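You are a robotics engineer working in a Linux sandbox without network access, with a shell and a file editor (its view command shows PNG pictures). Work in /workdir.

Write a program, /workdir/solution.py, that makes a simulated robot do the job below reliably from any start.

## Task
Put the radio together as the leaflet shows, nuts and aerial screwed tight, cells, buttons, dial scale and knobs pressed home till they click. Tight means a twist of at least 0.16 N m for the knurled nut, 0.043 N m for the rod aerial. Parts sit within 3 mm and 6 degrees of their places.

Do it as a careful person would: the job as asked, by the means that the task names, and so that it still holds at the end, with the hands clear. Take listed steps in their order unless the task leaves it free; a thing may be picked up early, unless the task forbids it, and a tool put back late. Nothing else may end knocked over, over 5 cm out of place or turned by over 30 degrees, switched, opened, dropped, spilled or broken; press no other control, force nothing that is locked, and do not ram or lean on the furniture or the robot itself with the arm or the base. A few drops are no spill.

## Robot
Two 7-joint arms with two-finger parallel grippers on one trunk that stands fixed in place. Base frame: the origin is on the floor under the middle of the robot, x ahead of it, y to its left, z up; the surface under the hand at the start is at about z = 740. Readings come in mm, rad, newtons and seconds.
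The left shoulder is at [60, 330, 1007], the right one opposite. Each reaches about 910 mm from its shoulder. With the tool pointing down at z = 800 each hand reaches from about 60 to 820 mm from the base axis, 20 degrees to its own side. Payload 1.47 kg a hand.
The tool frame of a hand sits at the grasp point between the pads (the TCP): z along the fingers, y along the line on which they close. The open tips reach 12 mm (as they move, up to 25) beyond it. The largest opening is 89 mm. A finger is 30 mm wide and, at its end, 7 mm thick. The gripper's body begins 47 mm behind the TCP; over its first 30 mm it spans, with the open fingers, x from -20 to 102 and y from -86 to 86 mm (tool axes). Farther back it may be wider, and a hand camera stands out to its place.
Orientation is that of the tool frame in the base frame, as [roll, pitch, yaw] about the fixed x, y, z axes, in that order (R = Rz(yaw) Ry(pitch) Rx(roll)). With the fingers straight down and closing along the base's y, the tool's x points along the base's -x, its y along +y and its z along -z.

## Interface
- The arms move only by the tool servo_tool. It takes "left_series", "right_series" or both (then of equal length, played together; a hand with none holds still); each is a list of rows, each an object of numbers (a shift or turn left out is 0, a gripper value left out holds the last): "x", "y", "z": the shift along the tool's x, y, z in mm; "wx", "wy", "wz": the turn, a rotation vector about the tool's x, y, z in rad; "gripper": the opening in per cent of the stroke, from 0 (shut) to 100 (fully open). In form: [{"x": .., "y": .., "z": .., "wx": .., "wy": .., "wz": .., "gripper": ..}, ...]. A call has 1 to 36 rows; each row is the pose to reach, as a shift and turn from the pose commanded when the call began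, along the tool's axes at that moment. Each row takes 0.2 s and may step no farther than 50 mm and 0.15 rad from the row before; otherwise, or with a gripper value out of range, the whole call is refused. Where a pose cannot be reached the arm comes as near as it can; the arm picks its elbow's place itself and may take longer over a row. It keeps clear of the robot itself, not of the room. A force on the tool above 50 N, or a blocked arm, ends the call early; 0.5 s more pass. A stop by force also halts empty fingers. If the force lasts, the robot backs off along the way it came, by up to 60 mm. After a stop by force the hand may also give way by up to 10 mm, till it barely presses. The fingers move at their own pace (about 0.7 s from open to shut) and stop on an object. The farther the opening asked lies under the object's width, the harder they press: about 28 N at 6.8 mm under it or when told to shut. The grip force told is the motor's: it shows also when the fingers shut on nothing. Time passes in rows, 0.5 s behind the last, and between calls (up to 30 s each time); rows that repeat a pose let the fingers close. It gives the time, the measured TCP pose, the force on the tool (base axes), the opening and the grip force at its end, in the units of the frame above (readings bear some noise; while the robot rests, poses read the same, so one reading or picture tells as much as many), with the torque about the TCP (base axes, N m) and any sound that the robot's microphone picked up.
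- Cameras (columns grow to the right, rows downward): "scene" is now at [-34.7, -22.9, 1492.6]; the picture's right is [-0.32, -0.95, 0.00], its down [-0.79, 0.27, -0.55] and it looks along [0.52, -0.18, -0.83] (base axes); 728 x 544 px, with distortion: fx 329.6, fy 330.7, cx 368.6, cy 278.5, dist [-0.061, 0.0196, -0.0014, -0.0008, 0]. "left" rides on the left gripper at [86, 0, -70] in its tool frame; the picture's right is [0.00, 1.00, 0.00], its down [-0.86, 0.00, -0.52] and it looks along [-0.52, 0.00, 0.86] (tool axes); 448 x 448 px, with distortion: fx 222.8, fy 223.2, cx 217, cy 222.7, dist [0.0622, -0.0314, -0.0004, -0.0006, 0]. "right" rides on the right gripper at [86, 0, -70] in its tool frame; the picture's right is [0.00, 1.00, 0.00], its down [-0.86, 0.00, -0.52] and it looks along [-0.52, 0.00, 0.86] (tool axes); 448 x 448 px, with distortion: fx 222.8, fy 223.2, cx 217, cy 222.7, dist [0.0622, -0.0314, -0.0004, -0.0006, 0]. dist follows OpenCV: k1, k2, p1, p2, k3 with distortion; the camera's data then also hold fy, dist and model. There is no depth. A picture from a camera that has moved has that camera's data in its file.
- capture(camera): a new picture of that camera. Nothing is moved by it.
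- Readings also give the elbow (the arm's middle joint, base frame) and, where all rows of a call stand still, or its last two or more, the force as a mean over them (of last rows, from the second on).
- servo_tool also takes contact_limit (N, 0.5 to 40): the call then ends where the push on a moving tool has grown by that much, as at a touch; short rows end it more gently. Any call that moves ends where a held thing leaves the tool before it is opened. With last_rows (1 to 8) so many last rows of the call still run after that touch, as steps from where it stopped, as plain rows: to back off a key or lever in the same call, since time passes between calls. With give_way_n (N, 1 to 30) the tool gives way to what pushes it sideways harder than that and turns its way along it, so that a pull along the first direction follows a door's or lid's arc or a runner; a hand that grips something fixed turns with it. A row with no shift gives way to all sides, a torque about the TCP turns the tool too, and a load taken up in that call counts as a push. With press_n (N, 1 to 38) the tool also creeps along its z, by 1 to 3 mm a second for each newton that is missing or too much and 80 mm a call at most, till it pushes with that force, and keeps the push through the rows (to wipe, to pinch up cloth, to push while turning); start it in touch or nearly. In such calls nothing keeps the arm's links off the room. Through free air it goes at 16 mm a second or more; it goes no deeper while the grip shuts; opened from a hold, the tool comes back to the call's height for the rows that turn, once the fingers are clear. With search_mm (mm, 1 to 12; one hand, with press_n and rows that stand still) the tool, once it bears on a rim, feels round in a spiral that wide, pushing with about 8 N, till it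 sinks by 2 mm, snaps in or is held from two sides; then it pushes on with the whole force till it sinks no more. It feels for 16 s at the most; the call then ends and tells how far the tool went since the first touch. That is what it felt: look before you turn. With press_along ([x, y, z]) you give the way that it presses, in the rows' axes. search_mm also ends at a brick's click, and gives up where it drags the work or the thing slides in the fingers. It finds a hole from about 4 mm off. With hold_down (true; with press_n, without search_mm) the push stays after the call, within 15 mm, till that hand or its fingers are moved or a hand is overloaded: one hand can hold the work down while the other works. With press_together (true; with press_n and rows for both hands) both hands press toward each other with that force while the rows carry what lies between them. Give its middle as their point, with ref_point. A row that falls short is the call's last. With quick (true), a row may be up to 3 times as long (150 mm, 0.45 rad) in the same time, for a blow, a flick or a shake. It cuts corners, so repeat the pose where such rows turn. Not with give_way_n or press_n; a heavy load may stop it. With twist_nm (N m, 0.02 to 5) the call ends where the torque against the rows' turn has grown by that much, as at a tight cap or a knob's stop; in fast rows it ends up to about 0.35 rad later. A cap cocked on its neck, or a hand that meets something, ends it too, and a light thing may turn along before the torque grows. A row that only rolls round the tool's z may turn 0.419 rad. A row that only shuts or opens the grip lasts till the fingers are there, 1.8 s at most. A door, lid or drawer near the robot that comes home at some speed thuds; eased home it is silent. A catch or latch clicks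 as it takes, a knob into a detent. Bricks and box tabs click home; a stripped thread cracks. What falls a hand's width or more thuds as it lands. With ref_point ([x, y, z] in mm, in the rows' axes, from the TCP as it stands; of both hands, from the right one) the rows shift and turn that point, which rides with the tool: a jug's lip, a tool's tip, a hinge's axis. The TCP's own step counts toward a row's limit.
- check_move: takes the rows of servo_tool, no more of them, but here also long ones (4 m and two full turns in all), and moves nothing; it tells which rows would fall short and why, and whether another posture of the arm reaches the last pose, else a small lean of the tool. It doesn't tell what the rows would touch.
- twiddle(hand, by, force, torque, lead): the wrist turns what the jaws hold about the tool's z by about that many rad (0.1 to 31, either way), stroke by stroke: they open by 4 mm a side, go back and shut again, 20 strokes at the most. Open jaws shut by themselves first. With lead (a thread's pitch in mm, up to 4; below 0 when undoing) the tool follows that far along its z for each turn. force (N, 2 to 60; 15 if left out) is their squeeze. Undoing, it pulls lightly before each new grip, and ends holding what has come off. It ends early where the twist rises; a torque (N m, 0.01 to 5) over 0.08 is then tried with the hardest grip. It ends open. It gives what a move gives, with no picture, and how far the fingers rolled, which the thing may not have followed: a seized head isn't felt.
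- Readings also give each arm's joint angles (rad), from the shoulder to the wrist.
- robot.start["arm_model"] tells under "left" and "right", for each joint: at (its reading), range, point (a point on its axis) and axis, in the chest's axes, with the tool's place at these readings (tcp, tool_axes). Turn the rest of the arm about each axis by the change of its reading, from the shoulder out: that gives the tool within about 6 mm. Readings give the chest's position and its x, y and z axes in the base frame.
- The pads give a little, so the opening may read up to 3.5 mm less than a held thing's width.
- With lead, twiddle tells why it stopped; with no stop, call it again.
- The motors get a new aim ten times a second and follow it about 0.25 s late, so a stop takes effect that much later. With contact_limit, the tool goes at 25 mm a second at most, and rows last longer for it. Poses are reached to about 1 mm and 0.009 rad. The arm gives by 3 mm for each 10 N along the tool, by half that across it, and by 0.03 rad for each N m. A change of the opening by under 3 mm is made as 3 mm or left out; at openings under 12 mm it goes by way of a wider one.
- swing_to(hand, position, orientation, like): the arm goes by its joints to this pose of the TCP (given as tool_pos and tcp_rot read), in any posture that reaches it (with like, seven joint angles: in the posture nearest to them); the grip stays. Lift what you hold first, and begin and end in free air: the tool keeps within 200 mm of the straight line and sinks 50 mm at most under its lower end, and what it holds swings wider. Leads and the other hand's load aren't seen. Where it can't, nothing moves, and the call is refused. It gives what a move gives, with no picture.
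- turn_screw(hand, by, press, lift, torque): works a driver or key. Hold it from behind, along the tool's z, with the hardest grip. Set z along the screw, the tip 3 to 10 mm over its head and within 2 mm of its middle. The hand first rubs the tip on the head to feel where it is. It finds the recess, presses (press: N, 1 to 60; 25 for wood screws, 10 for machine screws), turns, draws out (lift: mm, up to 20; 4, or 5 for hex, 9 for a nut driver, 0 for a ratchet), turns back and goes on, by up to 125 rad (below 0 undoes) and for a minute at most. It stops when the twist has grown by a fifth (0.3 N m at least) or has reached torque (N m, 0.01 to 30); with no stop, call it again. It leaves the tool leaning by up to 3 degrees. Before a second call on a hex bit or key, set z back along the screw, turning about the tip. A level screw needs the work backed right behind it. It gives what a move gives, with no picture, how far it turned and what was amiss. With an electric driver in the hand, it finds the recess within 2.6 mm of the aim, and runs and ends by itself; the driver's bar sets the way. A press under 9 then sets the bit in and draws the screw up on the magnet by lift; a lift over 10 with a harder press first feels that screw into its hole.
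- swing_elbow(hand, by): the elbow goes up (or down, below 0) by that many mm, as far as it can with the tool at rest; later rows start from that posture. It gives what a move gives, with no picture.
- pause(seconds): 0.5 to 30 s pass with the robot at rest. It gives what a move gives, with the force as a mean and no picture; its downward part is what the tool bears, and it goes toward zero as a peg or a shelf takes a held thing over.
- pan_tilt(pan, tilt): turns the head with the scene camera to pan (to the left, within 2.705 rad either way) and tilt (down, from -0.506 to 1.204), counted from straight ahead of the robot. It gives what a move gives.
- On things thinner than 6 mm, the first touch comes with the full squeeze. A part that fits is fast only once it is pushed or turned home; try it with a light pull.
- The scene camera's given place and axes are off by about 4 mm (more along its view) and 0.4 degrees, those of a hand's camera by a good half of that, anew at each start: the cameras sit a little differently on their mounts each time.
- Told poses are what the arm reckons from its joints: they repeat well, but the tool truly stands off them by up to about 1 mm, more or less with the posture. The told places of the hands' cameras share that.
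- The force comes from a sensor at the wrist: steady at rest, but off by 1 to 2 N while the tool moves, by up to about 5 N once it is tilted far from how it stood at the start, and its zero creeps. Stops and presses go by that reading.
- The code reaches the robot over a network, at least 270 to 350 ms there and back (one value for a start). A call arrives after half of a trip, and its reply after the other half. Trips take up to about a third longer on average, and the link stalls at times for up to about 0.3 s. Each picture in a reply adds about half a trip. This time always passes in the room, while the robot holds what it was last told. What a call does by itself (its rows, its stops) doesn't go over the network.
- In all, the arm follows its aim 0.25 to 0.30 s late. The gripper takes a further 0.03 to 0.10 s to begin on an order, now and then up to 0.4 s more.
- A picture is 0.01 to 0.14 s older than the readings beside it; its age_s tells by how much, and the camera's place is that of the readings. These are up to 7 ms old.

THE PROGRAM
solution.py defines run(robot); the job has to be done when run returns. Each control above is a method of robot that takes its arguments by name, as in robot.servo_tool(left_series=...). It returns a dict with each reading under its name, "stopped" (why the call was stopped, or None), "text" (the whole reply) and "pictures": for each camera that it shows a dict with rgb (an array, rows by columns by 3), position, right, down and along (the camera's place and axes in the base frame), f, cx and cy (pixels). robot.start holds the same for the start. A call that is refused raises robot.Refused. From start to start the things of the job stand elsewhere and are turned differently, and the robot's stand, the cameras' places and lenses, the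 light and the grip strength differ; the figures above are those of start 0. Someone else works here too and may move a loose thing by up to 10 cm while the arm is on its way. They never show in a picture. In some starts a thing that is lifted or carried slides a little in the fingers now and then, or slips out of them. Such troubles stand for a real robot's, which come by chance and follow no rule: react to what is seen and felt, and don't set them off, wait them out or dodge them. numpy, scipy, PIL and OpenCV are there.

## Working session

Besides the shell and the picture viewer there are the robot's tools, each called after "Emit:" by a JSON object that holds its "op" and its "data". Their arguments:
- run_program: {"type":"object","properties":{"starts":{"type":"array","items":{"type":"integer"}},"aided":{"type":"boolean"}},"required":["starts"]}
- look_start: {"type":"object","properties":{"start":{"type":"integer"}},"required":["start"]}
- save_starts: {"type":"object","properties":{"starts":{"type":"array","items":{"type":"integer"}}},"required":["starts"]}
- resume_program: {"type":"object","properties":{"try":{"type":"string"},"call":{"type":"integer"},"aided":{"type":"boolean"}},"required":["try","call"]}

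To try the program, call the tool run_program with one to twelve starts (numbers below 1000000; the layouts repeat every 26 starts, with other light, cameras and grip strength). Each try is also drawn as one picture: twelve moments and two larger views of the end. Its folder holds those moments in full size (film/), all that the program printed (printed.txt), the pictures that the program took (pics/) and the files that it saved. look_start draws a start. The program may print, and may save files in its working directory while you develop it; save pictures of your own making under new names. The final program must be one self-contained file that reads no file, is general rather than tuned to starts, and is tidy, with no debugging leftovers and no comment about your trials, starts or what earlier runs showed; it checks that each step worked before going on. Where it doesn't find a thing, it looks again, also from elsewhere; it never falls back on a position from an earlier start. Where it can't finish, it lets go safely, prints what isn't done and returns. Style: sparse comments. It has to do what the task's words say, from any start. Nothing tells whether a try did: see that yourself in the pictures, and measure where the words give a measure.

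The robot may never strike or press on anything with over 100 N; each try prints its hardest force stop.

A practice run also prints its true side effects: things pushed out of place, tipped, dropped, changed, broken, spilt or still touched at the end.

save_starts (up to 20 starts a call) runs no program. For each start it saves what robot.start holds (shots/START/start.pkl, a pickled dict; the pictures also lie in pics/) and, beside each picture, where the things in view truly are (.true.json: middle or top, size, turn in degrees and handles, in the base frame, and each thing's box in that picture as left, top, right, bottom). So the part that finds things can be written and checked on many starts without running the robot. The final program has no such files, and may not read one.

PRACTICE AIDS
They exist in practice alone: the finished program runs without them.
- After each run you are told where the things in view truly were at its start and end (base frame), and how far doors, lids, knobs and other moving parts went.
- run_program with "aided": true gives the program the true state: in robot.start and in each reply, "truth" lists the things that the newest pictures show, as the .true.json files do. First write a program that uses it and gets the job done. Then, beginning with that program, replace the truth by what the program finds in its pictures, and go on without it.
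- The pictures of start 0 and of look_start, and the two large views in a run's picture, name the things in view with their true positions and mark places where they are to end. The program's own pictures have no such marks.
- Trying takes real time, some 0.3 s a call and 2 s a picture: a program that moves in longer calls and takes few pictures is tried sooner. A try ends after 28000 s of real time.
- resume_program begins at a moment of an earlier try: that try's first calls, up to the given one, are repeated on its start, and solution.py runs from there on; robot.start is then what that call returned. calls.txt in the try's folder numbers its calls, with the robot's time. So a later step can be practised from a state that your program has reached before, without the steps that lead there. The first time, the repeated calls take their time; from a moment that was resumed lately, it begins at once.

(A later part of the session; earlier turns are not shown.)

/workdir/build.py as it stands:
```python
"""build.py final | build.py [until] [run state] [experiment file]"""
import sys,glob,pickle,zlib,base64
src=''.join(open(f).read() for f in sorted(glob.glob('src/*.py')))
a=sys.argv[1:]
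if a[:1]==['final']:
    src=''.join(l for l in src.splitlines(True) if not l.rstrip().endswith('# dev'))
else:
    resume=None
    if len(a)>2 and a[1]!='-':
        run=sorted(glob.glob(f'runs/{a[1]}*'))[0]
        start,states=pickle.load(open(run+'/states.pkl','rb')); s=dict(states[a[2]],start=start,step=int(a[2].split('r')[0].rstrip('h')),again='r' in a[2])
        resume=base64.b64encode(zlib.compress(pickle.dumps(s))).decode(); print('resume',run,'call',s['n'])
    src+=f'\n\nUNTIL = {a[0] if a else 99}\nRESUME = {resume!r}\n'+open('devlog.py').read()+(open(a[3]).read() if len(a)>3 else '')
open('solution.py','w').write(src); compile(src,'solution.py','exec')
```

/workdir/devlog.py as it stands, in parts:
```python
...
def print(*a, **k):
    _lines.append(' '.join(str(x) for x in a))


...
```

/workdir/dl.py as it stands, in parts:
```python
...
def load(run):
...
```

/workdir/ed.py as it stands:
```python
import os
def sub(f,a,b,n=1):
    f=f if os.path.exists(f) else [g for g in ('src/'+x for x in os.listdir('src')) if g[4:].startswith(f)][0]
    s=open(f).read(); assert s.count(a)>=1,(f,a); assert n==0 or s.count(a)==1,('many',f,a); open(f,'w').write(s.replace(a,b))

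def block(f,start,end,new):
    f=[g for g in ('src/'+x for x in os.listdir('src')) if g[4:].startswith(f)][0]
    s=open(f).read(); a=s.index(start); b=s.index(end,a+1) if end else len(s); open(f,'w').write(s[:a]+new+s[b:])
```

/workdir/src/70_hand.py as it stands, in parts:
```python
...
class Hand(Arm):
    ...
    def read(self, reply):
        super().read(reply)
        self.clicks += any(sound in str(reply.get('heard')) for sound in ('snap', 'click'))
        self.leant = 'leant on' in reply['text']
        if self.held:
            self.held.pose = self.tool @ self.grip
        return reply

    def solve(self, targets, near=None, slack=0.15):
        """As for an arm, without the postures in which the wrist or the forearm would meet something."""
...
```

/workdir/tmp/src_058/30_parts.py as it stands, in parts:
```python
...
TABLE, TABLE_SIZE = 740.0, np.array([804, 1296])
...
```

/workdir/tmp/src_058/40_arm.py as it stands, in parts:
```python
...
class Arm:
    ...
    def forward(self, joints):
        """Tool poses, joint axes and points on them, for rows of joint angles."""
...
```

```bash
cd /workdir && sed -n 110,174p src/60_world.py; cat src/40_arm.py; ALL=1 W=160 ./show.sh 061_start17 fetch | head -12; grep -n "^6[0-4]\b" runs/061_start17/calls.txt | cut -c1-300
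```

```text
        flat = Thing(thing.kind, pose(thing.middle, align(axis, Z * np.sign(axis[2])) @ T[:3, :3]) @ pose(-thing.shape.middle))
        height = lowest(flat) - self.ground(thing.middle, thing.kind, thing.middle[2])
        return shifted(flat.pose, -Z * height * (height < 4))

    def find(self, thing, views, inside=lambda points: True, least=GOOD / 2, enough=GOOD + 0.1):
        """Searches the free pixels for a thing, and moves it to the best find if that is good enough."""
        best, others, tray = Thing(thing.kind), self.besides(thing), self.first('tray')
        home = tray.pose @ HOMES[thing.kind] if tray.pose is not None and thing.kind in HOMES else None
        hints = [T for T in (thing.pose, home, thing.seat) if T is not None and inside(T[:3, 3])]
        for count, keep, lean in ((1500, 6, 0), (4000, 10, 0.5), (4000, 10, 0.15)):
            if best.quality < enough:
                found = search(thing.kind, views, self, inside, others, () if lean else hints, count, keep, lean * (thing.kind not in FLAT))
                found = [find for find in found if find.quality > best.quality + lean / 10 and (thing.kind not in BOARDS or find.pose[2, 2] > -0.7)]
                best = found[0] if found else best
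        if best.pose is None:
            return False
        if thing.kind in BOARDS:
            best = right_way(best, views, others, thing.pose)
        if thing.kind not in FLAT and not racked(best):
            flat = settle(Thing(thing.kind, self.laid_flat(best)), views, others)
            if flat.quality > best.quality - (0.1 if gap(flat.pose, unspun(best))[1] < (20 if thing.kind in CAPS else 6) else 0.03):
                flat.pose, best = self.laid_flat(flat), flat
        best = right_way(best, views, others, thing.pose)
        if best.quality >= least:
            thing.pose, thing.quality = shifted(unspun(best), Z * max(0, TABLE - lowest(best))), best.quality
        return best.quality >= least

    def discover(self, things, views):
        """Finds things in turn; what is known and each good find are kept out of the searches, and a weak find yields to a better one."""
        known = self.besides(*things)
        for thing in things:
            for view in views:
                view.cover(known)
            thing.pose, thing.quality = None, 0
            if self.find(thing, views) and (thing.quality > GOOD or thing.kind in LARGE):
                known.append(thing)
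        finds = [thing for thing in things if thing.pose is not None]
        for thing in [weak for weak, other in itertools.permutations(finds, 2) if weak not in known and other.quality > weak.quality and other.contains(weak.middle)]:
            thing.pose, thing.quality = None, 0

    def room(self, points, thing):
        """How far points, seen from above, lie from the table's edge and from all but one thing."""
        flat = points * (1, 1, 0)
        gaps = [other.shape.distance(apply(inv(other.pose), flat + Z * (lowest(other) + 3))) for other in self.besides(thing)]
        return np.min([self.from_edge(points), *gaps], axis=0)

    def distances(self, points, things):
        """How far each point is from the table, the walls and things."""
        walls = (self.table - points[:, :2]) * (1, -1) + TABLE_SIZE / 2
        return np.min([points[:, 2] - TABLE, *walls.T, *(thing.shape.distance(apply(inv(thing.pose), points)) for thing in things)], axis=0)

    def clearance(self, points, things, limit=30.0):
        """How far points stay from the table, the walls and things, up to the limit."""
        low, high = points.min(0), points.max(0)
        least = min(limit, *self.distances(np.array([low, high]), []))
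        for thing in things:
            shape, middle = thing.shape, thing.middle
            if np.linalg.norm(middle - np.clip(middle, low, high)) < shape.radius + least:
                local = apply(inv(thing.pose), points)
                local = local[(np.abs(local - shape.middle) < shape.high - shape.middle + max(least, 0)).all(1)]
                if len(local):
                    least = min(least, shape.distance(local[::len(local) // 4000 + 1]).min())
        return least


# ---------------------------------------------------------------- arms

DOWN = np.diag([1.0, -1, -1])
MOUNT = pose((86, 0, -70), np.array([[0, -0.8558, -0.5173], [1, 0, 0], [0, -0.5173, 0.8558]]))
STROKE = 88.8
ROW_KEYS = ('x', 'y', 'z', 'wx', 'wy', 'wz')


class Trouble(Exception):
    """A step did not work out and has to be looked at again."""


class Refusal(Trouble):
    """The robot would not make a move."""


class Stuck(Trouble):
    """The part between the fingers is fast to the radio."""


def tool_pose(p, azimuth=0, pitch=0):
    """Fingers down, the camera toward the azimuth, and the fingers pitched that way."""
    return pose(p) @ turn(Z, azimuth) @ turn(Y, -pitch) @ pose(R=DOWN)


def between(A, B, step=10.0, angle=0.1):
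    """The poses of a straight move, without the first."""
    move = step_between(A, B)
    n = max(1, int(np.ceil(max(np.linalg.norm(move[:3]) / step, np.linalg.norm(move[3:]) / angle))))
    return [nudged(A, move * (i + 1) / n) for i in range(n)]


class Arm:
    def __init__(self, robot, side):
        self.robot, self.side = robot, side
        start = robot.start
        model, chest = start['arm_model'][side], pose(start['chest position'], np.transpose(start['chest axes']))
        self.axes, self.points = unit(np.array(model['axis']) @ chest[:3, :3].T), apply(chest, model['point'])
        self.at, self.limits = np.array(model['at']), np.transpose(model['range'])
        self.tool_at = chest @ pose(model['tcp'], rot(rotvec(np.transpose(model['tool_axes']))))
        self.shoulder = self.points[0]
        self.mount, self.cast, self.eyes = np.eye(4), None, []
        self.read(start)
        self.aim = self.tool

    def read(self, reply):
        self.joints = np.array(reply[self.side + '_joint angles'])
        self.tool = pose(reply[self.side + '_tool_pos'], Rotation.from_euler('xyz', reply[self.side + '_tcp_rot']).as_matrix())
        self.force, self.width = np.array(reply[self.side + '_force']), reply[self.side + '_gripper_width']
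        return reply

    def forward(self, joints):
        """Tool poses, joint axes and points on them, for rows of joint angles."""
        R, p, axes, points = np.tile(np.eye(3), (len(joints), 1, 1)), np.zeros((len(joints), 3)), [], []
        for axis, point, angle in zip(self.axes, self.points, (joints - self.at).T):
            axes.append(R @ axis)
            points.append(R @ point + p)
            R = R @ rot(angle[:, None] * axis)
            p = points[-1] - R @ point
        moved = np.tile(np.eye(4), (len(joints), 1, 1))
        moved[:, :3, :3], moved[:, :3, 3] = R, p
        return moved @ self.tool_at, np.stack(axes, 1), np.stack(points, 1)

    def solve(self, targets, near=None, slack=0.15):
        """Elbow-up joint angles for tool poses, and how strained each posture is (inf: out of reach)."""
        targets = np.reshape(targets, (-1, 4, 4))
        rest, pull = np.array([0, 0.3, 0, 1.8, 0, 1.0, 0]), np.array([0.05, 0.3, 1, 0.3, 1, 0.3, 0.1]) ** 2
        low, high = self.limits[0] + 0.3, self.limits[1] - 0.3
        low[3], low[5] = 0.65, -0.8
        q = np.tile(rest if near is None else near, (len(targets), 1))
        if near is None:
            wrist = targets[:, :3, 3] - 247 * targets[:, :3, 2] - self.shoulder
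            q[:, 0] = np.arctan2(wrist[:, 1], wrist[:, 0]) * np.sign(self.axes[0, 2])
            tool, axes, _ = self.forward(q)
            a, b = tool[:, :3, 0], targets[:, :3, 0] + targets[:, :3, 2] * (targets[:, 2, 0] / (1 - targets[:, 2, 2] + 1e-6))[:, None]
            q[:, 6] = np.arctan2((np.cross(a, b) * axes[:, 6]).sum(1), (a * b).sum(1))
        for _ in range(30):
            tool, axes, points = self.forward(q)
            miss = np.c_[targets[:, :3, 3] - tool[:, :3, 3], 200 * rotvec(targets[:, :3, :3] @ tool[:, :3, :3].transpose(0, 2, 1))]
            Jt = np.concatenate([np.cross(axes, tool[:, None, :3, 3] - points), 200 * axes], 2)
            over = q - np.clip(q, low, high)
            stiffness = pull + 100 * (over != 0) + 2 + 0.3 * (miss ** 2).sum(1, keepdims=True)
            H = Jt @ Jt.transpose(0, 2, 1) + stiffness[:, None] * np.eye(7)
            step = np.linalg.solve(H, Jt @ miss[..., None] - (pull * (q - rest) + 100 * over)[..., None])[..., 0]
            q = q + step / np.maximum(np.abs(step).max(1, keepdims=True) / 0.35, 1)
        strain = (pull * (q - rest) ** 2).sum(1) + 30 * (over ** 2).sum(1)
        wrist = targets[:, :3, 3] - 247 * targets[:, :3, 2]
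        own, opposite = (np.linalg.norm(wrist[:, :2] - self.shoulder[:2] * (1, side), axis=1) for side in (1, -1))
        apart = (opposite > 240) & (wrist[:, 0] > 120) & ((own > 280) | (wrist[:, 2] > 930))
        return q, np.where(apart & (np.linalg.norm(miss, axis=1) < 1.5) & (np.abs(over).max(1) < slack), strain, np.inf)

    def call(self, name, **arguments):
        """A call after which the commanded pose is only known from the reading."""
        try:
            reply = self.read(getattr(self.robot, name)(**arguments))
        except self.robot.Refused as refusal:
            raise Refusal(f'the {self.side} arm refused to move: {refusal}')
        self.aim = self.tool
        return reply

    def servo(self, poses, opening=None, **options):
        """Plays tool poses as rows and returns the last reply."""
        for first in range(0, len(poses), 36):
            chunk, back = poses[first:first + 36], inv(self.aim)
            rows = [dict(zip(ROW_KEYS, step_between(np.eye(4), back @ T).tolist())) for T in chunk]
            if opening is not None:
                rows[0]['gripper'] = float(np.clip(100 * opening / STROKE, 0, 100))
            reply = self.call('servo_tool', **{self.side + '_series': rows}, **options)
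            if reply['stopped']:
                break
            if 'press_n' not in options and gap(self.tool, chunk[-1])[0] < 2.5:
                self.aim = chunk[-1]
        return reply

    def swing(self, target, like):
        reply = self.call('swing_to', hand=self.side, position=target[:3, 3].tolist(), like=like.tolist(),
                          orientation=Rotation.from_matrix(target[:3, :3]).as_euler('xyz').tolist())
        if gap(self.tool, target)[0] < 2.5:
            self.aim = target
        return reply


 fetch cabinet 
 [60] 138.7 servo r 2 [641.1 -622.6 959.3] F [0.2 0.0 -0.3] w 30.1 
 [61] 141.1 swing r [496.6 -691.0 959.4] F [-0.3 0.1 -0.2] w 30.1 
 [62] 144.2 swing r [402.2 -715.3 959.6] F [0.1 0.2 -0.1] w 30.1 
 [63] 146.3 servo r 5 [401.4 -716.0 806.5] F [0.3 0.0 0.1] w 30.1 the right forearm leant on something up to 18 N | | stopped in row 5 (right hand): the arm was
cabinet: the right hand was stopped: stopped in row 5 (right hand): the arm was blocked (forearm on something outside) the measured one
 [64] 148.8 servo r 7 [401.4 -716.6 1020.0] F [0.1 0.2 0.2] w 30.1 the right forearm leant on something up to 12 N 
 [65] 152.3 swing r [398.2 -491.9 1019.7] F [0.4 0.1 -0.3] w 30.1 
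 [66] 154.1 swing r [376.8 -365.5 1019.8] F [0.3 0.2 0.2] w 30.1 
 [67] 155.1 servo r 1 [376.6 -365.4 1006.5] F [0.3 0.3 -0.4] w 30.1 
 [69] 158.4 swing r [356.4 -345.0 1006.2] F [0.1 0.1 -0.1] w 30.1 
 radio searched 0.55
60:60 138.7 s servo_tool
61:61 141.1 s swing_to
62:62 144.2 s swing_to
63:63 146.3 s servo_tool
64:64 148.8 s servo_tool
```

```bash
cd /workdir && sed -n 1,60p devlog.py; python3 -c "
import pickle
L=pickle.load(open('runs/061_start17/log.pkl','rb'))
print(type(L), len(L)); 
x=L[62] if isinstance(L,list) else None
print(str(x)[:1500])"
```

```text
# ================================================================ development harness
import pickle as _pickle, time as _time, traceback as _tb, base64 as _b64, zlib as _zlib
np.set_printoptions(precision=2, suppress=True, linewidth=200)
_say, _lines = print, []


def print(*a, **k):
    _lines.append(' '.join(str(x) for x in a))


_KNOWN = ('clock', 'left_', 'right_', 'chest ', 'head pan')


class _Log:
    def __init__(s, robot, start, n):
        s._r, s.start, s.Refused, s.log, s.n, s.last = robot, start, robot.Refused, [], n, dict(robot.start)

    def __getattr__(s, name):
        def call(**k):
            t = _time.time(); s.n += 1
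            try:
                r = getattr(s._r, name)(**k)
            except s.Refused as e:
                s.log.append((name, k, 'refused: ' + str(e), 0, s.n)); print(f'    [{s.n}] {name} REFUSED {e}'); raise
            q = {a: b for a, b in r.items() if a != 'pictures'}
            things = [(th.kind, th.pose, th.mounted) for th in JOB.world.things] if name == 'capture' and JOB else None
            q['pictures'] = {c: {**{a: (cv2.imencode('.png', b)[1] if a == 'rgb' else b) for a, b in p.items()}, 'things': things, 'mount': getattr(JOB, c).mount if JOB and c != 'scene' else None} for c, p in r.get('pictures', {}).items()}
            s.log.append((name, k, q, _time.time() - t, s.n))
            if name == 'capture':
                print(f'    [{s.n}] capture', k['camera'])
            else:
                s.last.update(q)
                side = k.get('hand') or ('left' if 'left_series' in k else 'right')
                rows = k.get(side + '_series', [])
                extra = ' | '.join(l for l in r['text'].split('\n') if not l.startswith(_KNOWN) and 'joints allow' not in l)
                opts = {a: b for a, b in k.items() if a not in ('left_series', 'right_series', 'hand', 'position', 'orientation', 'like', 'press_along')}
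                print(f'    [{s.n}] {r["clock"]} {name[:5]} {side[0]} {len(rows) or ""}', opts or '', f'g{rows[0]["gripper"] * .888:.0f}' if rows and 'gripper' in rows[0] else '',
                      r[side + '_tool_pos'], 'F', r[side + '_force'], 'w', r[side + '_gripper_width'], extra)
            return r
        return call


def _state(job):
    things = job.world.things
    return dict(n=LOG.n, table=job.world.table, things=[(t.kind, t.pose, t.mounted, t.quality) for t in things], steps=[s.thing and things.index(s.thing) for s in job.steps],
                hands={h.side: dict(mount=h.mount, cast=h.cast, eyes=h.eyes[-40:], aim=h.aim, grip=h.grip, held_width=h.held_width, held=h.held and things.index(h.held)) for h in (job.left, job.right)},
                last={a: b for a, b in LOG.last.items() if a not in ('pictures', 'truth')})


JOB, STATES, _init, _do, _place, _run = None, {}, Job.__init__, Job.do, Job.place, run


def _new_init(self, robot):
    global JOB
    _init(self, robot); JOB = self


class _Stop(BaseException):
<class 'tuple'> 2
None
```

```bash
cd /workdir && python3 - <<'EOF'
import pickle,glob,numpy as np
np.set_printoptions(precision=2,suppress=True,linewidth=200)
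src=''.join(open(f).read() for f in sorted(glob.glob('src/*.py')))
exec(src)
class R: pass
for run in sorted(glob.glob('runs/061_*')):
    a,b=pickle.load(open(run+'/log.pkl','rb'))
    start,log=(a,b) if isinstance(a,dict) else (b,a)
    R.start=start
    arm=Arm(R,'right')
    print(run)
    for name,k,q,_,n in log:
        if isinstance(q,dict) and 'right_joint angles' in q:
            T,axes,pts=arm.forward(np.array([q['right_joint angles']]))
            if pts[0,5,2]<TABLE+135:
                print(n,name,T[0,:3,3],T[0,:3,2],T[0,:3,0],'wrist',pts[0,5],'ax4',axes[0,4],'ax5',axes[0,5],'leant' in q['text'])
EOF
```

```text
runs/061_start15
runs/061_start17
runs/061_start21
runs/061_start4
runs/061_start7
runs/061_start9
```

```bash
cd /workdir && python3 - <<'EOF'
import pickle,glob,numpy as np
np.set_printoptions(precision=2,suppress=True,linewidth=220)
src=''.join(open(f).read() for f in sorted(glob.glob('src/*.py')))
exec(src)
class R: pass
for run in sorted(glob.glob('runs/061_*')):
    a,b=pickle.load(open(run+'/log.pkl','rb'))
    start,log=(a,b) if isinstance(a,dict) else (b,a)
    R.start=start
    arm=Arm(R,'right')
    print(run)
    for name,k,q,_,n in log:
        if isinstance(q,dict) and 'right_joint angles' in q:
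            T,axes,pts=arm.forward(np.array([q['right_joint angles']]))
            if pts[0,5,2]<TABLE+185 or 'leant' in q['text']:
                print(n,name,T[0,:3,3],T[0,:3,2],T[0,:3,0],'wrist',pts[0,5],'elbow',q['right_elbow'],'ax4',axes[0,4],'ax5',axes[0,5],'leant' in q['text'])
    if '17' in run:
        st=pickle.load(open(run+'/states.pkl','rb'))[1]
        print(list(st.values())[0]['table'],TABLE_SIZE)
EOF
```

```text
runs/061_start15
50 servo_tool [ 576.72 -496.99  806.63] [ 0.78  0.61 -0.14] [0.11 0.09 0.99] wrist [ 374.47 -619.34  910.72] elbow [212.2, -500.9, 1198.0] ax4 [ 0.33 -0.19 -0.92] ax5 [ 0.61 -0.7   0.37] False
51 servo_tool [ 576.72 -496.99  806.63] [ 0.78  0.61 -0.14] [0.11 0.09 0.99] wrist [ 374.47 -619.34  910.72] elbow [212.2, -500.9, 1198.0] ax4 [ 0.33 -0.19 -0.92] ax5 [ 0.61 -0.7   0.37] False
52 servo_tool [ 521.62 -539.94  815.2 ] [ 0.78  0.61 -0.14] [0.11 0.09 0.99] wrist [ 318.95 -661.53  919.36] elbow [187.1, -510.1, 1207.0] ax4 [ 0.26 -0.27 -0.93] ax5 [ 0.61 -0.69  0.38] False
53 pause [ 521.86 -540.27  815.42] [ 0.78  0.61 -0.14] [0.11 0.09 0.99] wrist [ 319.12 -661.77  919.56] elbow [187.1, -510.1, 1207.0] ax4 [ 0.26 -0.27 -0.93] ax5 [ 0.61 -0.69  0.38] False
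runs/061_start17
50 servo_tool [ 553.44 -518.98  805.26] [ 0.99  0.09 -0.14] [0.14 0.01 0.99] wrist [ 319.47 -529.47  914.05] elbow [212.9, -440.9, 1237.1] ax4 [ 0.13 -0.12 -0.98] ax5 [ 0.11 -0.98  0.14] False
51 servo_tool [ 553.6  -519.1   805.77] [ 0.99  0.09 -0.14] [0.14 0.01 0.99] wrist [ 319.54 -529.53  914.38] elbow [212.9, -440.9, 1237.1] ax4 [ 0.13 -0.13 -0.98] ax5 [ 0.11 -0.98  0.14] False
52 servo_tool [ 484.18 -524.81  815.74] [ 0.99  0.09 -0.14] [0.14 0.01 0.99] wrist [ 250.37 -536.28  924.79] elbow [182.1, -439.2, 1256.0] ax4 [ 0.04 -0.12 -0.99] ax5 [ 0.11 -0.99  0.13] False
53 pause [ 484.31 -525.65  816.  ] [ 0.99  0.09 -0.14] [0.14 0.01 0.99] wrist [ 250.36 -537.08  924.75] elbow [182.0, -440.0, 1254.8] ax4 [ 0.04 -0.12 -0.99] ax5 [ 0.11 -0.99  0.13] False
63 servo_tool [ 401.89 -716.22  806.11] [ 0.86  0.12 -0.5 ] [0.5  0.08 0.86] wrist [ 178.09 -671.52  926.94] elbow [-112.0, -558.1, 1090.1] ax4 [ 0.87 -0.11 -0.48] ax5 [0.49 0.12 0.86] True
64 servo_tool [ 401.77 -716.36 1020.48] [ 0.85  0.12 -0.5 ] [0.5  0.08 0.86] wrist [ 167.06 -678.27 1121.18] elbow [-125.1, -491.0, 1176.1] ax4 [ 0.89 -0.36 -0.27] ax5 [0.41 0.43 0.8 ] True
[ 596 -290] [ 804 1296]
runs/061_start21
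50 servo_tool [ 518.07 -454.4   806.42] [ 0.78  0.61 -0.14] [0.11 0.09 0.99] wrist [ 322.15 -584.41  913.25] elbow [200.1, -477.0, 1224.7] ax4 [ 0.2  -0.16 -0.97] ax5 [ 0.63 -0.74  0.25] False
51 servo_tool [ 518.96 -452.86  807.5 ] [ 0.78  0.62 -0.14] [0.11 0.08 0.99] wrist [ 323.29 -583.51  914.  ] elbow [200.1, -477.0, 1224.7] ax4 [ 0.2  -0.16 -0.97] ax5 [ 0.63 -0.74  0.25] False
52 servo_tool [ 464.32 -496.43  817.18] [ 0.78  0.61 -0.14] [0.11 0.09 0.99] wrist [ 267.73 -625.68  923.69] elbow [175.9, -486.0, 1232.8] ax4 [ 0.14 -0.23 -0.96] ax5 [ 0.63 -0.73  0.27] False
53 pause [ 463.91 -496.99  817.46] [ 0.78  0.61 -0.14] [0.11 0.09 0.99] wrist [ 267.34 -626.34  923.87] elbow [176.0, -486.0, 1231.9] ax4 [ 0.14 -0.23 -0.96] ax5 [ 0.63 -0.73  0.27] False
runs/061_start4
56 servo_tool [ 538.37 -670.82  808.19] [ 0.73  0.67 -0.14] [0.1  0.09 0.99] wrist [ 331.61 -795.43  899.99] elbow [152.9, -589.0, 1120.1] ax4 [ 0.47 -0.42 -0.77] ax5 [ 0.59 -0.5   0.63] False
57 servo_tool [ 538.37 -670.82  808.19] [ 0.73  0.67 -0.14] [0.1  0.09 0.99] wrist [ 331.61 -795.43  899.99] elbow [152.9, -589.0, 1120.1] ax4 [ 0.47 -0.42 -0.77] ax5 [ 0.59 -0.5   0.63] False
58 servo_tool [ 488.02 -716.34  818.42] [ 0.73  0.67 -0.14] [0.1  0.09 0.99] wrist [ 279.67 -839.77  908.19] elbow [130.0, -598.2, 1114.8] ax4 [ 0.41 -0.53 -0.74] ax5 [ 0.57 -0.49  0.66] False
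59 pause [ 487.3  -716.84  817.84] [ 0.73  0.67 -0.14] [0.1  0.09 0.99] wrist [ 278.98 -840.03  908.  ] elbow [130.0, -598.2, 1114.8] ax4 [ 0.41 -0.53 -0.74] ax5 [ 0.57 -0.49  0.66] False
runs/061_start7
50 servo_tool [ 540.48 -581.74  807.72] [ 0.6   0.79 -0.14] [0.09 0.11 0.99] wrist [ 361.79 -741.57  903.79] elbow [168.0, -571.9, 1143.2] ax4 [ 0.49 -0.32 -0.81] ax5 [ 0.69 -0.42  0.58] False
51 servo_tool [ 540.48 -581.74  807.72] [ 0.6   0.79 -0.14] [0.09 0.11 0.99] wrist [ 361.79 -741.57  903.79] elbow [168.0, -571.9, 1143.2] ax4 [ 0.49 -0.32 -0.81] ax5 [ 0.69 -0.42  0.58] False
52 servo_tool [ 498.9  -636.02  817.2 ] [ 0.6   0.79 -0.14] [0.09 0.11 0.99] wrist [ 318.8  -795.89  910.51] elbow [148.9, -584.1, 1134.0] ax4 [ 0.45 -0.44 -0.78] ax5 [ 0.68 -0.4   0.61] False
53 pause [ 499.15 -636.74  817.59] [ 0.6   0.79 -0.14] [0.08 0.11 0.99] wrist [ 318.88 -796.36  911.02] elbow [148.9, -584.1, 1134.0] ax4 [ 0.45 -0.44 -0.78] ax5 [ 0.68 -0.4   0.62] False
runs/061_start9
51 servo_tool [ 469.19 -503.42  807.89] [ 0.08  0.99 -0.14] [0.01 0.14 0.99] wrist [ 409.62 -734.77  906.04] elbow [208.8, -556.2, 1132.0] ax4 [ 0.49 -0.36 -0.79] ax5 [0.85 0.01 0.53] False
52 servo_tool [ 468.98 -503.16  808.36] [ 0.08  0.99 -0.14] [0.01 0.14 0.99] wrist [ 409.51 -734.52  906.58] elbow [207.9, -555.9, 1131.9] ax4 [ 0.49 -0.36 -0.79] ax5 [0.85 0.01 0.53] False
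53 servo_tool [ 464.82 -571.04  817.72] [ 0.08  0.99 -0.14] [0.01 0.14 0.99] wrist [ 401.06 -802.68  912.51] elbow [203.0, -575.9, 1094.2] ax4 [ 0.52 -0.51 -0.69] ax5 [0.81 0.02 0.59] False
54 pause [ 464.82 -571.04  817.72] [ 0.08  0.99 -0.14] [0.01 0.14 0.99] wrist [ 401.06 -802.68  912.51] elbow [203.0, -575.9, 1094.2] ax4 [ 0.52 -0.51 -0.69] ax5 [0.81 0.02 0.59] False
```

View /workdir/runs/061_start17/film.png

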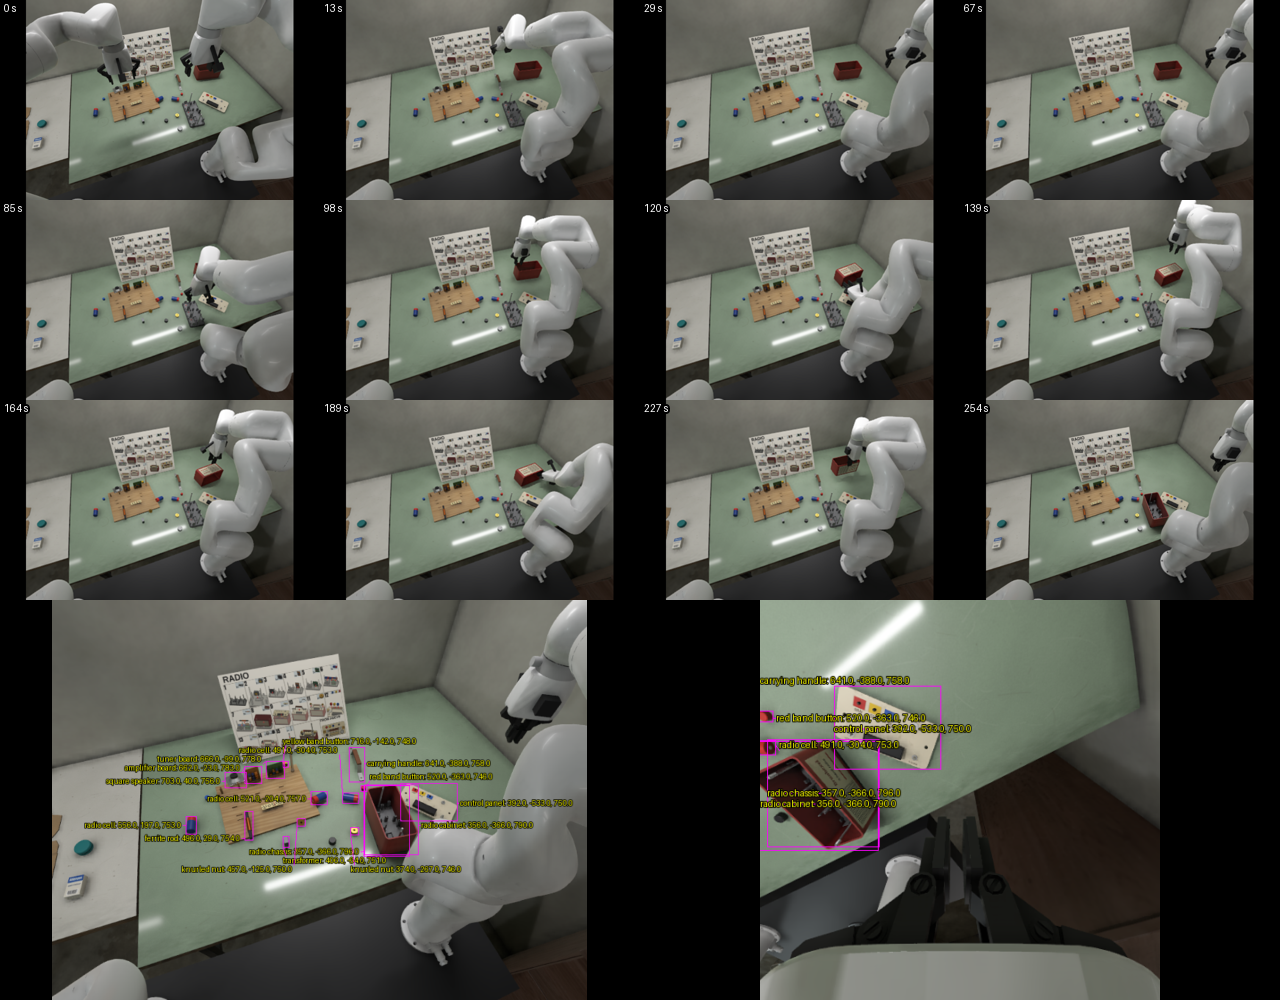

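```bash
cd /workdir && ls -d runs/*/log.pkl | wc -l; python3 - <<'EOF'
import pickle,glob,numpy as np
np.set_printoptions(precision=2,suppress=True,linewidth=220)
src=''.join(open(f).read() for f in sorted(glob.glob('src/*.py')))
exec(src)
class R: pass
for f in sorted(glob.glob('runs/*/log.pkl'))[-60:]:
    if '/059' in f: continue
    a,b=pickle.load(open(f,'rb'))
    start,log=(a,b) if isinstance(a,dict) else (b,a)
    R.start=start
    out=[]
    for side in ('right','left'):
        arm=Arm(R,side)
        rows=[(q[side+'_elbow'][0],n,q) for name,k,q,_,n in log if isinstance(q,dict) and side+'_elbow' in q]
        if not rows: continue
        x,n,q=min(rows,key=lambda r:r[0])
        T,axes,pts=arm.forward(np.array([q[side+'_joint angles']]))
        J,s=arm.solve(T)
        out.append(f"{side} {n} {np.round(q[side+'_elbow'])} mine {arm.forward(J)[2][0,3].round()} wrist {pts[0,5].round()}")
    print(f[5:-8],len(log),*out,[n for name,k,q,_,n in log if isinstance(q,dict) and 'leant' in q['text']])
EOF
```

```text
210
050_start116 400 right 81 [ -60. -420. 1264.] mine [ -56. -423. 1265.] wrist [ 178. -171. 1198.] left 62 [ -93.  272. 1256.] mine [ -91.  268. 1256.] wrist [ 229.  402. 1307.] []
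050_start117 400 right 74 [ -76. -377. 1267.] mine [ -76. -377. 1267.] wrist [ 215. -276. 1099.] left 301 [ -95.  272. 1254.] mine [ -93.  266. 1254.] wrist [ 226.  403. 1306.] []
050_start118 400 right 365 [-117. -238. 1228.] mine [-118. -241. 1228.] wrist [ 185. -394. 1140.] left 205 [ -93.  273. 1256.] mine [ -90.  268. 1256.] wrist [ 230.  402. 1307.] []
050_start119 400 right 224 [-125. -444. 1211.] mine [-126. -442. 1211.] wrist [ 175. -261. 1214.] left 87 [ -94.  272. 1255.] mine [ -92.  267. 1255.] wrist [ 228.  402. 1307.] []
050_start120 400 right 338 [ -49. -323. 1284.] mine [ -49. -325. 1284.] wrist [ 273. -327. 1143.] left 345 [ -94.  273. 1256.] mine [ -91.  268. 1256.] wrist [ 229.  402. 1307.] []
050_start121 400 right 374 [-140. -316. 1227.] mine [-139. -307. 1227.] wrist [ 206. -349. 1176.] left 65 [ -94.  271. 1255.] mine [ -92.  267. 1255.] wrist [ 228.  402. 1306.] []
050_start122 400 right 364 [-108. -315. 1252.] mine [-108. -315. 1252.] wrist [ 233. -346. 1176.] left 41 [ -93.  272. 1256.] mine [ -91.  268. 1256.] wrist [ 230.  402. 1307.] []
050_start123 400 right 85 [ -76. -422. 1255.] mine [ -74. -424. 1256.] wrist [ 195. -206. 1195.] left 131 [ -93.  270. 1255.] mine [ -92.  267. 1255.] wrist [ 229.  401. 1306.] []
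051_start114 98 right 203 [  46. -319. 1304.] mine [  49. -318. 1304.] wrist [ 279. -582. 1306.] left 230 [ -93.  271. 1255.] mine [ -92.  267. 1255.] wrist [ 228.  402. 1307.] []
052_start104 123 right 49 [ -62. -370. 1276.] mine [ -62. -371. 1276.] wrist [ 258. -263. 1176.] left 74 [ -95.  275. 1255.] mine [ -92.  267. 1255.] wrist [ 228.  403. 1306.] []
052_start105 99 right 91 [  15. -357. 1300.] mine [  18. -360. 1300.] wrist [ 256. -180. 1116.] left 72 [ -97.  278. 1255.] mine [ -92.  267. 1255.] wrist [ 227.  404. 1307.] []
052_start107 126 right 53 [ -24. -328. 1293.] mine [ -24. -327. 1293.] wrist [ 297. -353. 1152.] left 65 [ -92.  273. 1257.] mine [ -90.  268. 1257.] wrist [ 231.  402. 1307.] []
052_start109 105 right 97 [ -22. -268. 1286.] mine [ -24. -271. 1286.] wrist [ 227. -448. 1116.] left 27 [ -93.  272. 1256.] mine [ -91.  268. 1256.] wrist [ 230.  401. 1308.] []
052_start116 86 right 1 [  -6. -163. 1244.] mine [ -43. -225. 1266.] wrist [ 283. -320. 1366.] left 27 [ -94.  272. 1255.] mine [ -92.  267. 1255.] wrist [ 228.  402. 1306.] []
052_start117 240 right 79 [  -7. -328. 1297.] mine [  -1. -348. 1298.] wrist [ 286. -257. 1116.] left 131 [ -97.  283. 1255.] mine [ -91.  267. 1256.] wrist [ 228.  404. 1307.] []
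052_start121 112 right 83 [-107. -342. 1253.] mine [-106. -345. 1253.] wrist [ 233. -311. 1170.] left 28 [ -94.  272. 1255.] mine [ -92.  267. 1255.] wrist [ 229.  401. 1307.] []
052_start122 123 right 39 [ -12. -362. 1294.] mine [ -13. -362. 1294.] wrist [ 265. -241. 1117.] left 105 [ -95.  271. 1254.] mine [ -93.  266. 1255.] wrist [ 227.  402. 1306.] []
052_start123 123 right 94 [ -78. -329. 1271.] mine [ -78. -330. 1271.] wrist [ 253. -330. 1152.] left 27 [ -92.  272. 1256.] mine [ -91.  268. 1256.] wrist [ 230.  402. 1307.] []
053_start104 400 right 131 [ -88. -430. 1245.] mine [ -85. -433. 1246.] wrist [ 181. -212. 1186.] left 177 [ -94.  272. 1255.] mine [ -92.  268. 1255.] wrist [ 229.  400. 1307.] []
053_start105 400 right 382 [ -92. -420. 1247.] mine [ -91. -421. 1247.] wrist [ 209. -239. 1255.] left 156 [ -94.  271. 1255.] mine [ -92.  267. 1255.] wrist [ 228.  402. 1306.] []
053_start107 400 right 359 [-134. -449. 1198.] mine [-136. -446. 1198.] wrist [ 166. -267. 1188.] left 203 [ -94.  272. 1255.] mine [ -92.  267. 1255.] wrist [ 228.  402. 1306.] []
053_start109 400 right 309 [ -72. -382. 1269.] mine [ -71. -383. 1269.] wrist [ 195. -205. 1124.] left 239 [ -94.  272. 1255.] mine [ -92.  267. 1255.] wrist [ 228.  402. 1307.] []
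053_start116 400 right 1 [  -6. -163. 1244.] mine [ -43. -225. 1266.] wrist [ 283. -320. 1366.] left 193 [ -95.  271. 1254.] mine [ -93.  267. 1254.] wrist [ 227.  402. 1306.] []
053_start117 400 right 251 [ -78. -307. 1270.] mine [ -86. -326. 1266.] wrist [ 231. -399. 1133.] left 315 [ -94.  272. 1255.] mine [ -92.  268. 1255.] wrist [ 229.  401. 1306.] []
053_start121 400 right 198 [-128. -279. 1232.] mine [-128. -279. 1232.] wrist [ 199. -365. 1138.] left 27 [ -94.  272. 1255.] mine [ -92.  267. 1255.] wrist [ 228.  401. 1306.] []
053_start122 400 right 233 [ -72. -382. 1269.] mine [ -70. -384. 1269.] wrist [ 194. -206. 1123.] left 158 [ -94.  273. 1255.] mine [ -92.  267. 1255.] wrist [ 228.  402. 1306.] []
053_start123 400 right 125 [  39. -325. 1304.] mine [  39. -325. 1304.] wrist [ 346. -256. 1147.] left 80 [ -93.  273. 1256.] mine [ -91.  268. 1256.] wrist [ 229.  402. 1307.] []
054_start104 320 right 116 [-122. -441. 1215.] mine [-123. -440. 1215.] wrist [ 178. -259. 1227.] left 268 [ -95.  273. 1255.] mine [ -92.  267. 1255.] wrist [ 228.  402. 1306.] []
054_start105 400 right 133 [ -97. -447. 1231.] mine [ -93. -452. 1232.] wrist [ 145. -193. 1232.] left 145 [ -93.  270. 1255.] mine [ -92.  267. 1255.] wrist [ 229.  401. 1306.] []
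054_start116 293 right 121 [-121. -441. 1215.] mine [-123. -438. 1216.] wrist [ 178. -258. 1226.] left 101 [ -93.  270. 1256.] mine [ -91.  267. 1256.] wrist [ 229.  403. 1307.] []
054_start117 400 right 200 [ -92. -419. 1247.] mine [ -90. -421. 1247.] wrist [ 210. -238. 1255.] left 379 [ -95.  275. 1255.] mine [ -92.  267. 1255.] wrist [ 229.  402. 1306.] []
054_start121 268 right 133 [ -98. -424. 1241.] mine [ -97. -425. 1241.] wrist [ 203. -243. 1256.] left 216 [ -93.  270. 1255.] mine [ -92.  267. 1255.] wrist [ 229.  401. 1307.] []
054_start122 266 right 204 [-101. -426. 1239.] mine [-100. -426. 1239.] wrist [ 200. -245. 1245.] left 140 [ -94.  273. 1255.] mine [ -91.  267. 1256.] wrist [ 229.  402. 1306.] []
055_start105 400 right 373 [ -89. -417. 1250.] mine [ -88. -418. 1250.] wrist [ 213. -237. 1257.] left 306 [ -96.  280. 1255.] mine [ -91.  267. 1256.] wrist [ 228.  405. 1307.] []
055_start106 400 right 355 [ -93. -420. 1246.] mine [ -93. -420. 1246.] wrist [ 199. -245. 1159.] left 81 [ -97.  281. 1255.] mine [ -91.  268. 1256.] wrist [ 229.  404. 1306.] []
055_start108 400 right 398 [ -62. -426. 1261.] mine [ -59. -428. 1261.] wrist [ 178. -172. 1229.] left 141 [ -95.  277. 1255.] mine [ -91.  267. 1255.] wrist [ 228.  403. 1306.] []
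055_start110 400 right 212 [-104. -429. 1235.] mine [-104. -428. 1235.] wrist [ 196. -246. 1244.] left 324 [ -94.  270. 1255.] mine [ -92.  267. 1255.] wrist [ 228.  402. 1306.] []
055_start111 400 right 94 [-104. -436. 1231.] mine [ -89. -455. 1232.] wrist [ 168. -233. 1144.] left 27 [ -93.  271. 1255.] mine [ -91.  267. 1255.] wrist [ 229.  401. 1307.] []
055_start113 400 right 307 [-121. -441. 1215.] mine [-122. -440. 1215.] wrist [ 178. -258. 1228.] left 27 [ -94.  271. 1255.] mine [ -93.  266. 1255.] wrist [ 227.  402. 1306.] []
055_start116 400 right 136 [ -88. -423. 1248.] mine [ -88. -422. 1248.] wrist [ 201. -232. 1189.] left 27 [ -94.  272. 1255.] mine [ -92.  268. 1255.] wrist [ 228.  401. 1307.] []
055_start117 400 right 309 [ -92. -420. 1247.] mine [ -91. -421. 1247.] wrist [ 209. -239. 1255.] left 267 [ -95.  276. 1255.] mine [ -92.  267. 1255.] wrist [ 228.  403. 1306.] []
057_start123 47 right 321 [ -24. -308. 1292.] mine [ -23. -305. 1292.] wrist [ 282. -400. 1147.] left 295 [ -93.  270. 1255.] mine [ -92.  267. 1255.] wrist [ 229.  402. 1306.] []
060_start12 131 right 57 [  32. -568. 1184.] mine [ 134. -410. 1284.] wrist [ 370. -642. 1131.] left 131 [ -93.  272. 1256.] mine [ -91.  268. 1256.] wrist [ 230.  402. 1306.] []
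060_start15 122 right 1 [  29. -214. 1279.] mine [  -1. -274. 1293.] wrist [ 334. -384. 1316.] left 27 [ -94.  271. 1255.] mine [ -92.  267. 1255.] wrist [ 228.  401. 1306.] []
060_start17 79 right 68 [ -57. -299. 1279.] mine [ -56. -298. 1279.] wrist [ 278. -388. 1218.] left 27 [ -95.  271. 1254.] mine [ -93.  267. 1254.] wrist [ 227.  402. 1305.] []
060_start4 80 right 1 [   7. -522. 1228.] mine [ -44. -443. 1262.] wrist [ 285. -353. 1361.] left 27 [ -94.  271. 1255.] mine [ -92.  267. 1255.] wrist [ 228.  402. 1307.] []
060_start7 82 right 70 [ -19. -331. 1294.] mine [ -19. -334. 1294.] wrist [ 323. -313. 1219.] left 27 [ -92.  272. 1256.] mine [ -91.  268. 1256.] wrist [ 230.  402. 1307.] []
060_start9 81 right 1 [  -4. -162. 1244.] mine [ -40. -224. 1266.] wrist [ 286. -319. 1365.] left 27 [ -93.  271. 1256.] mine [ -91.  267. 1256.] wrist [ 230.  403. 1306.] []
061_start15 100 right 89 [ -13. -328. 1296.] mine [ -13. -328. 1296.] wrist [ 329. -340. 1218.] left 14 [ -93.  271. 1256.] mine [ -91.  267. 1256.] wrist [ 229.  401. 1307.] []
061_start17 115 right 64 [-125. -491. 1176.] mine [  77. -372. 1301.] wrist [ 167. -678. 1121.] left 1 [ -93.  269. 1255.] mine [ -92.  267. 1255.] wrist [ 228.  401. 1306.] [63, 64]
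061_start21 102 right 8 [  45. -326. 1304.] mine [  45. -327. 1304.] wrist [ 384. -386. 1237.] left 27 [ -93.  272. 1256.] mine [ -91.  267. 1256.] wrist [ 229.  403. 1307.] []
061_start4 121 right 1 [   7. -522. 1228.] mine [ -44. -443. 1262.] wrist [ 285. -353. 1361.] left 1 [ -93.  270. 1255.] mine [ -92.  267. 1256.] wrist [ 229.  401. 1306.] []
061_start7 103 right 8 [  46. -326. 1304.] mine [  46. -328. 1304.] wrist [ 386. -387. 1237.] left 62 [ -93.  272. 1256.] mine [ -91.  268. 1256.] wrist [ 230.  401. 1307.] []
061_start9 106 right 94 [ -20. -326. 1294.] mine [ -20. -330. 1294.] wrist [ 323. -328. 1219.] left 63 [ -93.  272. 1256.] mine [ -91.  268. 1256.] wrist [ 230.  401. 1307.] []
```

```bash
cd /workdir && python3 - <<'EOF'
import pickle,glob,numpy as np
for f in sorted(glob.glob('runs/*/log.pkl'))[-110:]:
    a,b=pickle.load(open(f,'rb'))
    start,log=(a,b) if isinstance(a,dict) else (b,a)
    for side in ('right','left'):
        rows=[(n,np.round(q[side+'_elbow']).astype(int).tolist(),'leant' in q['text']) for name,k,q,_,n in log if isinstance(q,dict) and side+'_elbow' in q and q[side+'_elbow'][0]<-20 and q[side+'_elbow'][2]<1170]
        if rows: print(f,side,len(rows),rows[:3])
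EOF
```

```text
runs/061_start17/log.pkl right 2 [(62, [-124, -507, 1161], False), (63, [-112, -558, 1090], True)]
```

```bash
cd /workdir && python3 - <<'EOF'
from ed import sub
sub('40', """        apart = (opposite > 240) & (wrist[:, 0] > 120) & ((own > 280) | (wrist[:, 2] > 930))
""", """        elbow = points[:, 3]
        apart = (opposite > 240) & (wrist[:, 0] > 120) & ((own > 280) | (wrist[:, 2] > 930)) & ((elbow[:, 0] > -20) | (elbow[:, 2] > 1170))
""")
EOF
python3 build.py final && rm -rf tmp/src_062 && cp -r src tmp/src_062 && wc solution.py && grep -n "print(" solution.py; python3 -m pyflakes solution.py 2>/dev/null | head; df -h /workdir | tail -1; free -m | head -2
```

```text
  2253  16233 126926 solution.py
2209:                print(f'{step.kind}: {trouble}')
2240:                print(trouble)
2250:        print(trouble)
2253:    print('Not done: ' + ', '.join(missing) if missing else 'The radio is put together.')
/dev/vda        252G   17G   65G  21% /
               total        used        free      shared  buff/cache   available
Mem:            3984         450        1390          13        2439        3534
```

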